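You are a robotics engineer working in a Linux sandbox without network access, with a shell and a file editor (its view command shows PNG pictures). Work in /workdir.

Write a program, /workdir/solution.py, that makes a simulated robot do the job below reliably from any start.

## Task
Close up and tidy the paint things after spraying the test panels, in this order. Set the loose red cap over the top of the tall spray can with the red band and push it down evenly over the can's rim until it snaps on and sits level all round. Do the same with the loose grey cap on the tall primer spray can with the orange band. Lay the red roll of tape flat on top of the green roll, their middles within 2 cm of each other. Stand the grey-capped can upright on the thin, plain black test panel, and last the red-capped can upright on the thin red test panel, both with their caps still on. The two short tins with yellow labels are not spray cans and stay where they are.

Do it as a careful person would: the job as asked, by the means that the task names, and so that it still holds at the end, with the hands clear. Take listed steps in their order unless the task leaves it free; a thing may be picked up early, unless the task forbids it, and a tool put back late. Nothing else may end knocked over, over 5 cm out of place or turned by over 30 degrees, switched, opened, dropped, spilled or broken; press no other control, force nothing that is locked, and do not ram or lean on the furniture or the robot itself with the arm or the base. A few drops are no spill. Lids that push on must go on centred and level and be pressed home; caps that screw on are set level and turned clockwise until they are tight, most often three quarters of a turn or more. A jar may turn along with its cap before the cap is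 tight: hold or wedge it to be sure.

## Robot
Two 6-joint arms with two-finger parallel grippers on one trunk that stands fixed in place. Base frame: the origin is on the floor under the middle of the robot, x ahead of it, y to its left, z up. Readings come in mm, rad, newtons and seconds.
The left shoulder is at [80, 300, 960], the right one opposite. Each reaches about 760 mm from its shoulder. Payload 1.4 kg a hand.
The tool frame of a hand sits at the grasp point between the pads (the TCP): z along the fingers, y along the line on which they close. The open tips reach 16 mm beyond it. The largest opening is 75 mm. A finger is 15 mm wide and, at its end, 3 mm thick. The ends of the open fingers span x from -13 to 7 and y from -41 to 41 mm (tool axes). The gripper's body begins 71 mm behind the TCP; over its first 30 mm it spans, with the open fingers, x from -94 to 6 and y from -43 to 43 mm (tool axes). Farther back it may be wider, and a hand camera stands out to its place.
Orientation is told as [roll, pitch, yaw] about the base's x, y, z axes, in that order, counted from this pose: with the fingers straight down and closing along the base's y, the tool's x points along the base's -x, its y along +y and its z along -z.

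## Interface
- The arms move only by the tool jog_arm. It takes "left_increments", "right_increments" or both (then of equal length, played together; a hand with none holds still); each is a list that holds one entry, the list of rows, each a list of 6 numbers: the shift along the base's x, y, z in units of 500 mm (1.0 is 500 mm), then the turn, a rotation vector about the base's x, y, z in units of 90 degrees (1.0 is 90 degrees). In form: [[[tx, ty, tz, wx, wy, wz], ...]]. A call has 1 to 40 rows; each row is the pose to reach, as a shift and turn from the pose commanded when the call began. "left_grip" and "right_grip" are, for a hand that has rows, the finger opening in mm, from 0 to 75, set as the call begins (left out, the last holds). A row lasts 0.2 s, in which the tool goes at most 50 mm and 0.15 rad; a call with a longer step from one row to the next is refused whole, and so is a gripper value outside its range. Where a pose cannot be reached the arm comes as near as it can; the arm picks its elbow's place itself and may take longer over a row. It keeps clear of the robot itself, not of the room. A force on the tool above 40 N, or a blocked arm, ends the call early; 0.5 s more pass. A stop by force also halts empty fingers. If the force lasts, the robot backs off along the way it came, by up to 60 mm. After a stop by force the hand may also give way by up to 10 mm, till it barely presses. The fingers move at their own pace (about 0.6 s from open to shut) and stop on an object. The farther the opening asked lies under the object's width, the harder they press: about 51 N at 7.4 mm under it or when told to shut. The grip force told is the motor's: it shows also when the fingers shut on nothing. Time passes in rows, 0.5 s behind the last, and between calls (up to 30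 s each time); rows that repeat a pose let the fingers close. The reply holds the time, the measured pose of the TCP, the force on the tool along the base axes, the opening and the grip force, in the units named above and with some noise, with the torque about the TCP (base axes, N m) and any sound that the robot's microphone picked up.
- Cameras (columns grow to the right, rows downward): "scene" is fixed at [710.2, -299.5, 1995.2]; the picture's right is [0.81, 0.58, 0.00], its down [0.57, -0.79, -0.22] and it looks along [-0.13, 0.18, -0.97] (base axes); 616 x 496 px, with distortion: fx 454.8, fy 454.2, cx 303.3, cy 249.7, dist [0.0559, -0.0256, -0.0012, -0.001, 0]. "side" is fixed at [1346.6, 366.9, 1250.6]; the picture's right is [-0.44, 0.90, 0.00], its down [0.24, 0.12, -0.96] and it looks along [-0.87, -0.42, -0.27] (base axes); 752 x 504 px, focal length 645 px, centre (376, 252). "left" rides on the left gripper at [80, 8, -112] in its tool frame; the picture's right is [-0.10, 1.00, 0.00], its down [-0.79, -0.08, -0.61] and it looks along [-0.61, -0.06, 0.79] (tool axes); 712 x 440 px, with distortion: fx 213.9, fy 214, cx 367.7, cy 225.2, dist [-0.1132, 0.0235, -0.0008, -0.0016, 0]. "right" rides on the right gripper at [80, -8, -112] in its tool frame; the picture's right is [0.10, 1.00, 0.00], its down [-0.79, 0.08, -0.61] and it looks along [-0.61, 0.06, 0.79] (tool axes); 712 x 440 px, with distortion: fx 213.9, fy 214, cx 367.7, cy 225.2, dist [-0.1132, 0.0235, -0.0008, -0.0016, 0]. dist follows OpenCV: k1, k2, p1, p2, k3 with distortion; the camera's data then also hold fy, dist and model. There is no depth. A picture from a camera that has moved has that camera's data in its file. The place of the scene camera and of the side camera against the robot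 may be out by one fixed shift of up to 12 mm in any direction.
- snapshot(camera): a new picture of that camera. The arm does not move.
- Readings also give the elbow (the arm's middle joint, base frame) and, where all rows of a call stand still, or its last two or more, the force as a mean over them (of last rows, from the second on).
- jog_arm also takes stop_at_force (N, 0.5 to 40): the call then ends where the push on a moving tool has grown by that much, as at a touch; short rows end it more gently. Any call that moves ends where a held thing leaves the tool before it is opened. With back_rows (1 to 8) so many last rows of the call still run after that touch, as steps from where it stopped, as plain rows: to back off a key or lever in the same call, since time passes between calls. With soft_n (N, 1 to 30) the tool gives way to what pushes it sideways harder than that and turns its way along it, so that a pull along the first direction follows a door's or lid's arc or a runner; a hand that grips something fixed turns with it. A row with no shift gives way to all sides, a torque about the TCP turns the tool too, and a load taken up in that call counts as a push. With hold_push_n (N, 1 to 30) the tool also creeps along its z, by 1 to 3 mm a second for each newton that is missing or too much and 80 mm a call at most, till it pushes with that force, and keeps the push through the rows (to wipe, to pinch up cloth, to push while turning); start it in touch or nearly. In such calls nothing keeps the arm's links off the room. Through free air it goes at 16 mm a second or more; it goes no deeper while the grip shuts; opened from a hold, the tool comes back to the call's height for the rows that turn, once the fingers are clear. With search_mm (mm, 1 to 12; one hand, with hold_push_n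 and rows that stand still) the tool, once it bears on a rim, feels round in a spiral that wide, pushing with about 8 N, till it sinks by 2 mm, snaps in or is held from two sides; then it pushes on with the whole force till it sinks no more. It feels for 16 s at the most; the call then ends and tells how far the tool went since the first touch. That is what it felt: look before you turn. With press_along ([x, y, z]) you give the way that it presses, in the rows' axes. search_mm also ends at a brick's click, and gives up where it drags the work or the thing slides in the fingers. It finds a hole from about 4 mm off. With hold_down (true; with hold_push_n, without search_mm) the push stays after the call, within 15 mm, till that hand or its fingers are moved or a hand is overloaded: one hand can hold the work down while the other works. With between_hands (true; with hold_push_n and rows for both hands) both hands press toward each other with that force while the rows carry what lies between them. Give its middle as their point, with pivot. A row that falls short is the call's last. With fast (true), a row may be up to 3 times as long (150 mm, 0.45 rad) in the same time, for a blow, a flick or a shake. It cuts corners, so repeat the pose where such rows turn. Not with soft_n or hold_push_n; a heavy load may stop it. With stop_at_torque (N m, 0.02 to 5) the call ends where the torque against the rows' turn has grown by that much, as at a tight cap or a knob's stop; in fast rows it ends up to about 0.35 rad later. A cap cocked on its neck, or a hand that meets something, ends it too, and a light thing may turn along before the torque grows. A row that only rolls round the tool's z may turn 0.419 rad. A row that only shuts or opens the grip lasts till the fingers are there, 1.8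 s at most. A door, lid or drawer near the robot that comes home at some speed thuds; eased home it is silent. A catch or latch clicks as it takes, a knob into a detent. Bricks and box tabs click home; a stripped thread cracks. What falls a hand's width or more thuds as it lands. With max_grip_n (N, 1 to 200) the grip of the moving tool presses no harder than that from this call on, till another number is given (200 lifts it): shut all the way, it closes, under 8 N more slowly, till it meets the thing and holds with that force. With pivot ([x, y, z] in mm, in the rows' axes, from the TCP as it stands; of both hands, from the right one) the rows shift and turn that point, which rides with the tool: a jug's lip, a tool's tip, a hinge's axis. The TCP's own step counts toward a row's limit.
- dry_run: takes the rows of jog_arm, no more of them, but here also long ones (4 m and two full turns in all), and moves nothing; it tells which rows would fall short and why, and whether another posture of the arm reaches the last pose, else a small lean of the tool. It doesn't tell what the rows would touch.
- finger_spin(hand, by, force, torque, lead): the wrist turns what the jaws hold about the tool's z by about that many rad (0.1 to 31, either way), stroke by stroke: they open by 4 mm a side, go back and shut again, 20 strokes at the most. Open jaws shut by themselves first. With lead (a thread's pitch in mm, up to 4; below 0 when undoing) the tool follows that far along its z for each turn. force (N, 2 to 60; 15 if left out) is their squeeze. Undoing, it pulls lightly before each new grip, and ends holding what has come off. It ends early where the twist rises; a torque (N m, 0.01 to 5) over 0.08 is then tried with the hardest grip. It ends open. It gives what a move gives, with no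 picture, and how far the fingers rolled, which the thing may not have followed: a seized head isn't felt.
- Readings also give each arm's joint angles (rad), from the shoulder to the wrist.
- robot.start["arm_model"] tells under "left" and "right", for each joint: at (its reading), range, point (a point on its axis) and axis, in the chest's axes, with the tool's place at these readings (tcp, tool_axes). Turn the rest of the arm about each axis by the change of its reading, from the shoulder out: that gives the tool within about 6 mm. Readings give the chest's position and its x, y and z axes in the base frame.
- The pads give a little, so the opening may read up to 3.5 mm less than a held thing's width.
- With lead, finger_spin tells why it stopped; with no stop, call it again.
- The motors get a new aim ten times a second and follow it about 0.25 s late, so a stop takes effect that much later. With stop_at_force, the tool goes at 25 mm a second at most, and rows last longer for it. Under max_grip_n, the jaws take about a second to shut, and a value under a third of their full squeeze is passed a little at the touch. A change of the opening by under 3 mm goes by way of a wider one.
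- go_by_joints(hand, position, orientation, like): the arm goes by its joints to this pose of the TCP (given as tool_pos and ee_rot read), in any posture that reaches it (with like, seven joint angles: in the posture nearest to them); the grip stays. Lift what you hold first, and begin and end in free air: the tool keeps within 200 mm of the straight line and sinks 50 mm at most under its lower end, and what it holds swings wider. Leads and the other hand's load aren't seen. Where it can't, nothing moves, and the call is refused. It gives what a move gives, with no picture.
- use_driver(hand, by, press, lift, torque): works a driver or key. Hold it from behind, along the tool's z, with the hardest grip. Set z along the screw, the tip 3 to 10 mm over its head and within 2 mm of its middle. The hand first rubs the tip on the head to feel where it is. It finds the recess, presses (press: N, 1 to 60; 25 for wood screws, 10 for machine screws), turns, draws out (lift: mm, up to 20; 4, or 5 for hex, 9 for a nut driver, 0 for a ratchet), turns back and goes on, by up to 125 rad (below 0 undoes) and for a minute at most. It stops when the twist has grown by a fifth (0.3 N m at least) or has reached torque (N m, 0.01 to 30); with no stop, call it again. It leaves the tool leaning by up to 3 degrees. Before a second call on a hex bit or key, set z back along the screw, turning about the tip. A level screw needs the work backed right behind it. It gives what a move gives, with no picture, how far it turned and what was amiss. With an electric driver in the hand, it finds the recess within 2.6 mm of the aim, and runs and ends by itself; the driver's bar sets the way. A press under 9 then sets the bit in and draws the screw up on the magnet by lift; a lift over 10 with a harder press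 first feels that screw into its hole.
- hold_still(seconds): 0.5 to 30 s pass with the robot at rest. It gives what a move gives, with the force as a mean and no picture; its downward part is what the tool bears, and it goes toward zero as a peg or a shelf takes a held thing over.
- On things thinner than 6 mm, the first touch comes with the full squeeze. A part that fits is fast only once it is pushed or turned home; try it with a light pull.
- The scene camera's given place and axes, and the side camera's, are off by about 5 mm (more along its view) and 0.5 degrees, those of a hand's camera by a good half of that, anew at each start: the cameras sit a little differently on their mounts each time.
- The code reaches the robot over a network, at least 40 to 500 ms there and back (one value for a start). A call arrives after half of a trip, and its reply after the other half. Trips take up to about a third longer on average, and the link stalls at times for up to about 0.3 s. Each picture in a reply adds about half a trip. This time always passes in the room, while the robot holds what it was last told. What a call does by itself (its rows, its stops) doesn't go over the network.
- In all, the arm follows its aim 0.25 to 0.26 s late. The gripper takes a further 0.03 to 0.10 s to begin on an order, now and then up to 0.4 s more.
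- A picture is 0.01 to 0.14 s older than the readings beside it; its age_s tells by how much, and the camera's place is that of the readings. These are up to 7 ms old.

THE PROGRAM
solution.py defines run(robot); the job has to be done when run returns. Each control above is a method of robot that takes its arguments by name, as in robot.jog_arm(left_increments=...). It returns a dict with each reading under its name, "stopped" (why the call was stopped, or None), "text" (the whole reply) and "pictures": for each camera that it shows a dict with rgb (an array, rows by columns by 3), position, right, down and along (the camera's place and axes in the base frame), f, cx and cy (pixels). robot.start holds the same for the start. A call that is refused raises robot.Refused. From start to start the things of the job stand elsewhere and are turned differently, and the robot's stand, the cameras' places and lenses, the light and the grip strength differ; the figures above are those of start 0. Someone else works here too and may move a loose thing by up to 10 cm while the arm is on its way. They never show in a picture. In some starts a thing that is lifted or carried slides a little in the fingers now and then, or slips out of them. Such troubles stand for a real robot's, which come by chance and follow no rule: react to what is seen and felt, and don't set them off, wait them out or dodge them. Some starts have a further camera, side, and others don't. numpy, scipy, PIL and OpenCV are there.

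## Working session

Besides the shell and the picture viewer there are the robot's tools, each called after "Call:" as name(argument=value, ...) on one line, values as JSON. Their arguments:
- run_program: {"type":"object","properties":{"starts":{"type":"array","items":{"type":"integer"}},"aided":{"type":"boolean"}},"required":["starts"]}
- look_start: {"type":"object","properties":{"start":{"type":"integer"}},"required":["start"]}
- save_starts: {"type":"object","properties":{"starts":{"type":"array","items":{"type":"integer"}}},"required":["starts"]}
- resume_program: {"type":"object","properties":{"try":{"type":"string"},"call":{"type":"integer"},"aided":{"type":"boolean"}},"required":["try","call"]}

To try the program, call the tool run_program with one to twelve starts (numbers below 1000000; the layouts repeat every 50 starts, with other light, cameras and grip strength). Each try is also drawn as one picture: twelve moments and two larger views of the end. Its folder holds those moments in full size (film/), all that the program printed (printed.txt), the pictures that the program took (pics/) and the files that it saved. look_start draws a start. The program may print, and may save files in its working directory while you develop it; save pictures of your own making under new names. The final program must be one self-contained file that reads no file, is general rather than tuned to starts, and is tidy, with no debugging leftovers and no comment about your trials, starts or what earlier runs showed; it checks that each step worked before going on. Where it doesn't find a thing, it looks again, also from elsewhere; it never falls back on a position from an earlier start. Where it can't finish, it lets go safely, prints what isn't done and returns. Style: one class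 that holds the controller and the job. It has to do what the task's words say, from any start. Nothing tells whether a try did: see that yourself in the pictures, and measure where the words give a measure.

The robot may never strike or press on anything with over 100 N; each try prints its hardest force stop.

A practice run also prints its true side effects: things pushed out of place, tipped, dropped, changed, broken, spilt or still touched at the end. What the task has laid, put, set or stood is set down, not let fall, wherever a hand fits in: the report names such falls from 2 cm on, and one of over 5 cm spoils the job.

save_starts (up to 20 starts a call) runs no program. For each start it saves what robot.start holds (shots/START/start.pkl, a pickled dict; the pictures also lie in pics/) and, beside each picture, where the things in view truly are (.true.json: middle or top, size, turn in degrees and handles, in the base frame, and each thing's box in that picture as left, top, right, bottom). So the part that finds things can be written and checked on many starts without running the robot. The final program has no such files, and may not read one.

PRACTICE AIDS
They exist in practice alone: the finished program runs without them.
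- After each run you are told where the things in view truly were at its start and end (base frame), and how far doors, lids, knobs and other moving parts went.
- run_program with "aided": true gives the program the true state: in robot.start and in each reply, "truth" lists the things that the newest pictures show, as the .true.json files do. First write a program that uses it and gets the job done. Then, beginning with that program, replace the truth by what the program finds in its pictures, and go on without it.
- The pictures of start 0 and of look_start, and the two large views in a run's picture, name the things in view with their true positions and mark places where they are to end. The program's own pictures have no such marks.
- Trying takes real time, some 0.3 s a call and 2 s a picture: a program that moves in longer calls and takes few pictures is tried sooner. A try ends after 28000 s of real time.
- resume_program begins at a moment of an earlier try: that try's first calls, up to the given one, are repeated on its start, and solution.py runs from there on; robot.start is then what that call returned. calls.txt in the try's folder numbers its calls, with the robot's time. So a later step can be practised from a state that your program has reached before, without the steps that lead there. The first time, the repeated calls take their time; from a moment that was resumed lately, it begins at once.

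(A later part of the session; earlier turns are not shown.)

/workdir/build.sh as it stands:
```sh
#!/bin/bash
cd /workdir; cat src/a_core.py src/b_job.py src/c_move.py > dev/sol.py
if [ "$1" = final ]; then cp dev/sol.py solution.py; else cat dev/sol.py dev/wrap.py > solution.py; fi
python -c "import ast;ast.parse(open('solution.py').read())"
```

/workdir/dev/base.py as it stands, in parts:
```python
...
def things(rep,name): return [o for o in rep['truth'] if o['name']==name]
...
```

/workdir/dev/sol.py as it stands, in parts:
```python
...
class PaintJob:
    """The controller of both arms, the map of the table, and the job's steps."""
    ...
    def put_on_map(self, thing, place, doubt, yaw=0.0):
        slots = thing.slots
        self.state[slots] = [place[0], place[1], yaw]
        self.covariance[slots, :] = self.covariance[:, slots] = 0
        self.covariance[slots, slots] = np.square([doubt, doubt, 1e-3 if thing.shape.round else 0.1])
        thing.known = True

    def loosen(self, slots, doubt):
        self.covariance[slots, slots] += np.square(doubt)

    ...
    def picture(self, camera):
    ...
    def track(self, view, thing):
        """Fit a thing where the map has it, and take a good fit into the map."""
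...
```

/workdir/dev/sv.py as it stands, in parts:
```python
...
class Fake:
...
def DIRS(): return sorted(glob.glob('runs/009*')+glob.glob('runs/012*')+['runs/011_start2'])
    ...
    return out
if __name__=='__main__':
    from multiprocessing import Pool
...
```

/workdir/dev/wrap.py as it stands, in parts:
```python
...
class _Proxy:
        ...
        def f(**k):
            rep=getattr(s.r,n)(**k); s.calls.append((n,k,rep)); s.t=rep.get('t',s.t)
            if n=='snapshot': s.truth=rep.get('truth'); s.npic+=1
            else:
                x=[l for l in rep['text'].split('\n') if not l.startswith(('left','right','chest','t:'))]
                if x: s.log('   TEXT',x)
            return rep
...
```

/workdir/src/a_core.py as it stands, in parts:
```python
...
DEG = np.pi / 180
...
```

```bash
cd /workdir; ./build.sh; cat > dev/sv2.py <<'E'
import sys; sys.path.insert(0,'dev')
from sv import *
def scores(d):
    rng=np.random.default_rng(len(d)+ord(d[-1]))
    fk=Fake(d); j=PaintJob(fk); views=[j.picture(c) for c in('scene','left','right')]; out={}
    for t in j.things.values():
        o=fk.T[t.name.replace(" cap's","")]; j.put_on_map(t,o['centre'],.5,o['yaw']*DEG)
    for v in views:
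        for t in j.things.values(): j.track(v,t)
    S=j.state.copy(),j.covariance.copy()
    for t in j.things.values():
        r=[]
        for k in range(3):
            j.state,j.covariance=S[0].copy(),S[1].copy()
            if k:
                a=rng.uniform(0,6.28); j.state[t.slots[:2]]+=rng.uniform(25,100)*np.array([np.cos(a),np.sin(a)])
            j.loosen(t.slots[:2],2)
            r.append([(f.edges,f.colour,f.share,f.score) if f else (np.nan,)*4 for f in (j.track(v,t) for v in views)])
        out[t.name]=r
    return out
if __name__=='__main__':
    from multiprocessing import Pool
    D=DIRS(); R=Pool(2).map(scores,D); np.set_printoptions(precision=2); print(len(D))
    for k in R[0]:
        A=np.array([r[k] for r in R]); A[A[...,2]<.5]=np.nan
        for nm,sl in (('scene',slice(0,1)),('hands',slice(1,3))):
            print('%-15s'%k,nm,'true e%s s%s | false e%s s%s'%(np.nanpercentile(A[:,0,sl,0],[0,15,50]),np.nanpercentile(A[:,0,sl,3],[0,15,50]),np.nanpercentile(A[:,1:,sl,0],[50,90,100]),np.nanpercentile(A[:,1:,sl,3],[50,90,100])))
E
time OMP_NUM_THREADS=1 python dev/sv2.py
```

```text
21
red cap         scene true e[0.7  0.79 0.85] s[1.29 1.38 1.43] | false e[0.02 0.15 0.51] s[0.1  0.62 1.07]
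red cap         hands true e[0.61 0.67 0.7 ] s[1.19 1.25 1.28] | false e[0.07 0.25 0.34] s[0.27 0.53 0.75]
red cap's tin   scene true e[0.62 0.64 0.69] s[0.76 0.8  0.9 ] | false e[-0.01  0.3   0.49] s[0.23 0.6  0.78]
red cap's tin   hands true e[0.47 0.55 0.61] s[0.85 0.96 1.11] | false e[-0.02  0.24  0.43] s[0.13 0.38 0.81]
green tape      scene true e[0.71 0.87 0.9 ] s[0.94 1.21 1.44] | false e[0.02 0.07 0.17] s[0.06 0.14 0.29]
green tape      hands true e[0.58 0.67 0.81] s[1.08 1.18 1.29] | false e[0.06 0.17 0.26] s[0.14 0.33 0.54]
red tape        scene true e[0.84 0.87 0.9 ] s[1.42 1.46 1.49] | false e[0.01 0.07 0.17] s[0.05 0.16 0.31]
red tape        hands true e[0.55 0.62 0.72] s[1.1  1.16 1.29] | false e[0.03 0.15 0.26] s[0.14 0.33 0.53]
red panel       scene true e[0.75 0.8  0.83] s[0.82 1.36 1.42] | false e[0.07 0.3  0.34] s[0.26 0.67 0.79]
red panel       hands true e[0.74 0.79 0.83] s[1.27 1.34 1.39] | false e[0.13 0.32 0.38] s[0.34 0.68 0.78]
red can         scene true e[0.63 0.65 0.72] s[0.93 0.95 1.04] | false e[0.01 0.14 0.25] s[0.29 0.44 0.55]
red can         hands true e[0.4  0.49 0.58] s[0.94 1.06 1.15] | false e[0.08 0.24 0.48] s[0.28 0.58 0.83]
grey can        scene true e[0.61 0.64 0.73] s[0.91 0.95 1.03] | false e[0.04 0.13 0.23] s[0.34 0.43 0.53]
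grey can        hands true e[0.5  0.54 0.58] s[1.07 1.11 1.16] | false e[0.06 0.19 0.32] s[0.15 0.51 0.69]
grey cap        scene true e[0.65 0.74 0.85] s[0.99 1.26 1.41] | false e[0.05 0.19 0.43] s[0.47 0.72 0.99]
grey cap        hands true e[0.21 0.32 0.51] s[0.79 0.91 1.09] | false e[0.06 0.19 0.44] s[0.54 0.71 1.02]
grey cap's tin  scene true e[0.45 0.58 0.73] s[0.75 0.86 1.  ] | false e[-0.    0.16  0.27] s[0.24 0.42 0.56]
grey cap's tin  hands true e[0.52 0.59 0.66] s[0.93 0.99 1.13] | false e[-0.05  0.18  0.44] s[0.02 0.26 0.71]
black panel     scene true e[0.73 0.79 0.88] s[0.8  1.37 1.42] | false e[0.01 0.21 0.4 ] s[0.13 0.41 0.87]
black panel     hands true e[0.75 0.78 0.84] s[1.12 1.2  1.24] | false e[0.07 0.21 0.42] s[0.18 0.44 0.8 ]
real	1m52.570s
user	3m17.468s
sys	0m0.905s
```

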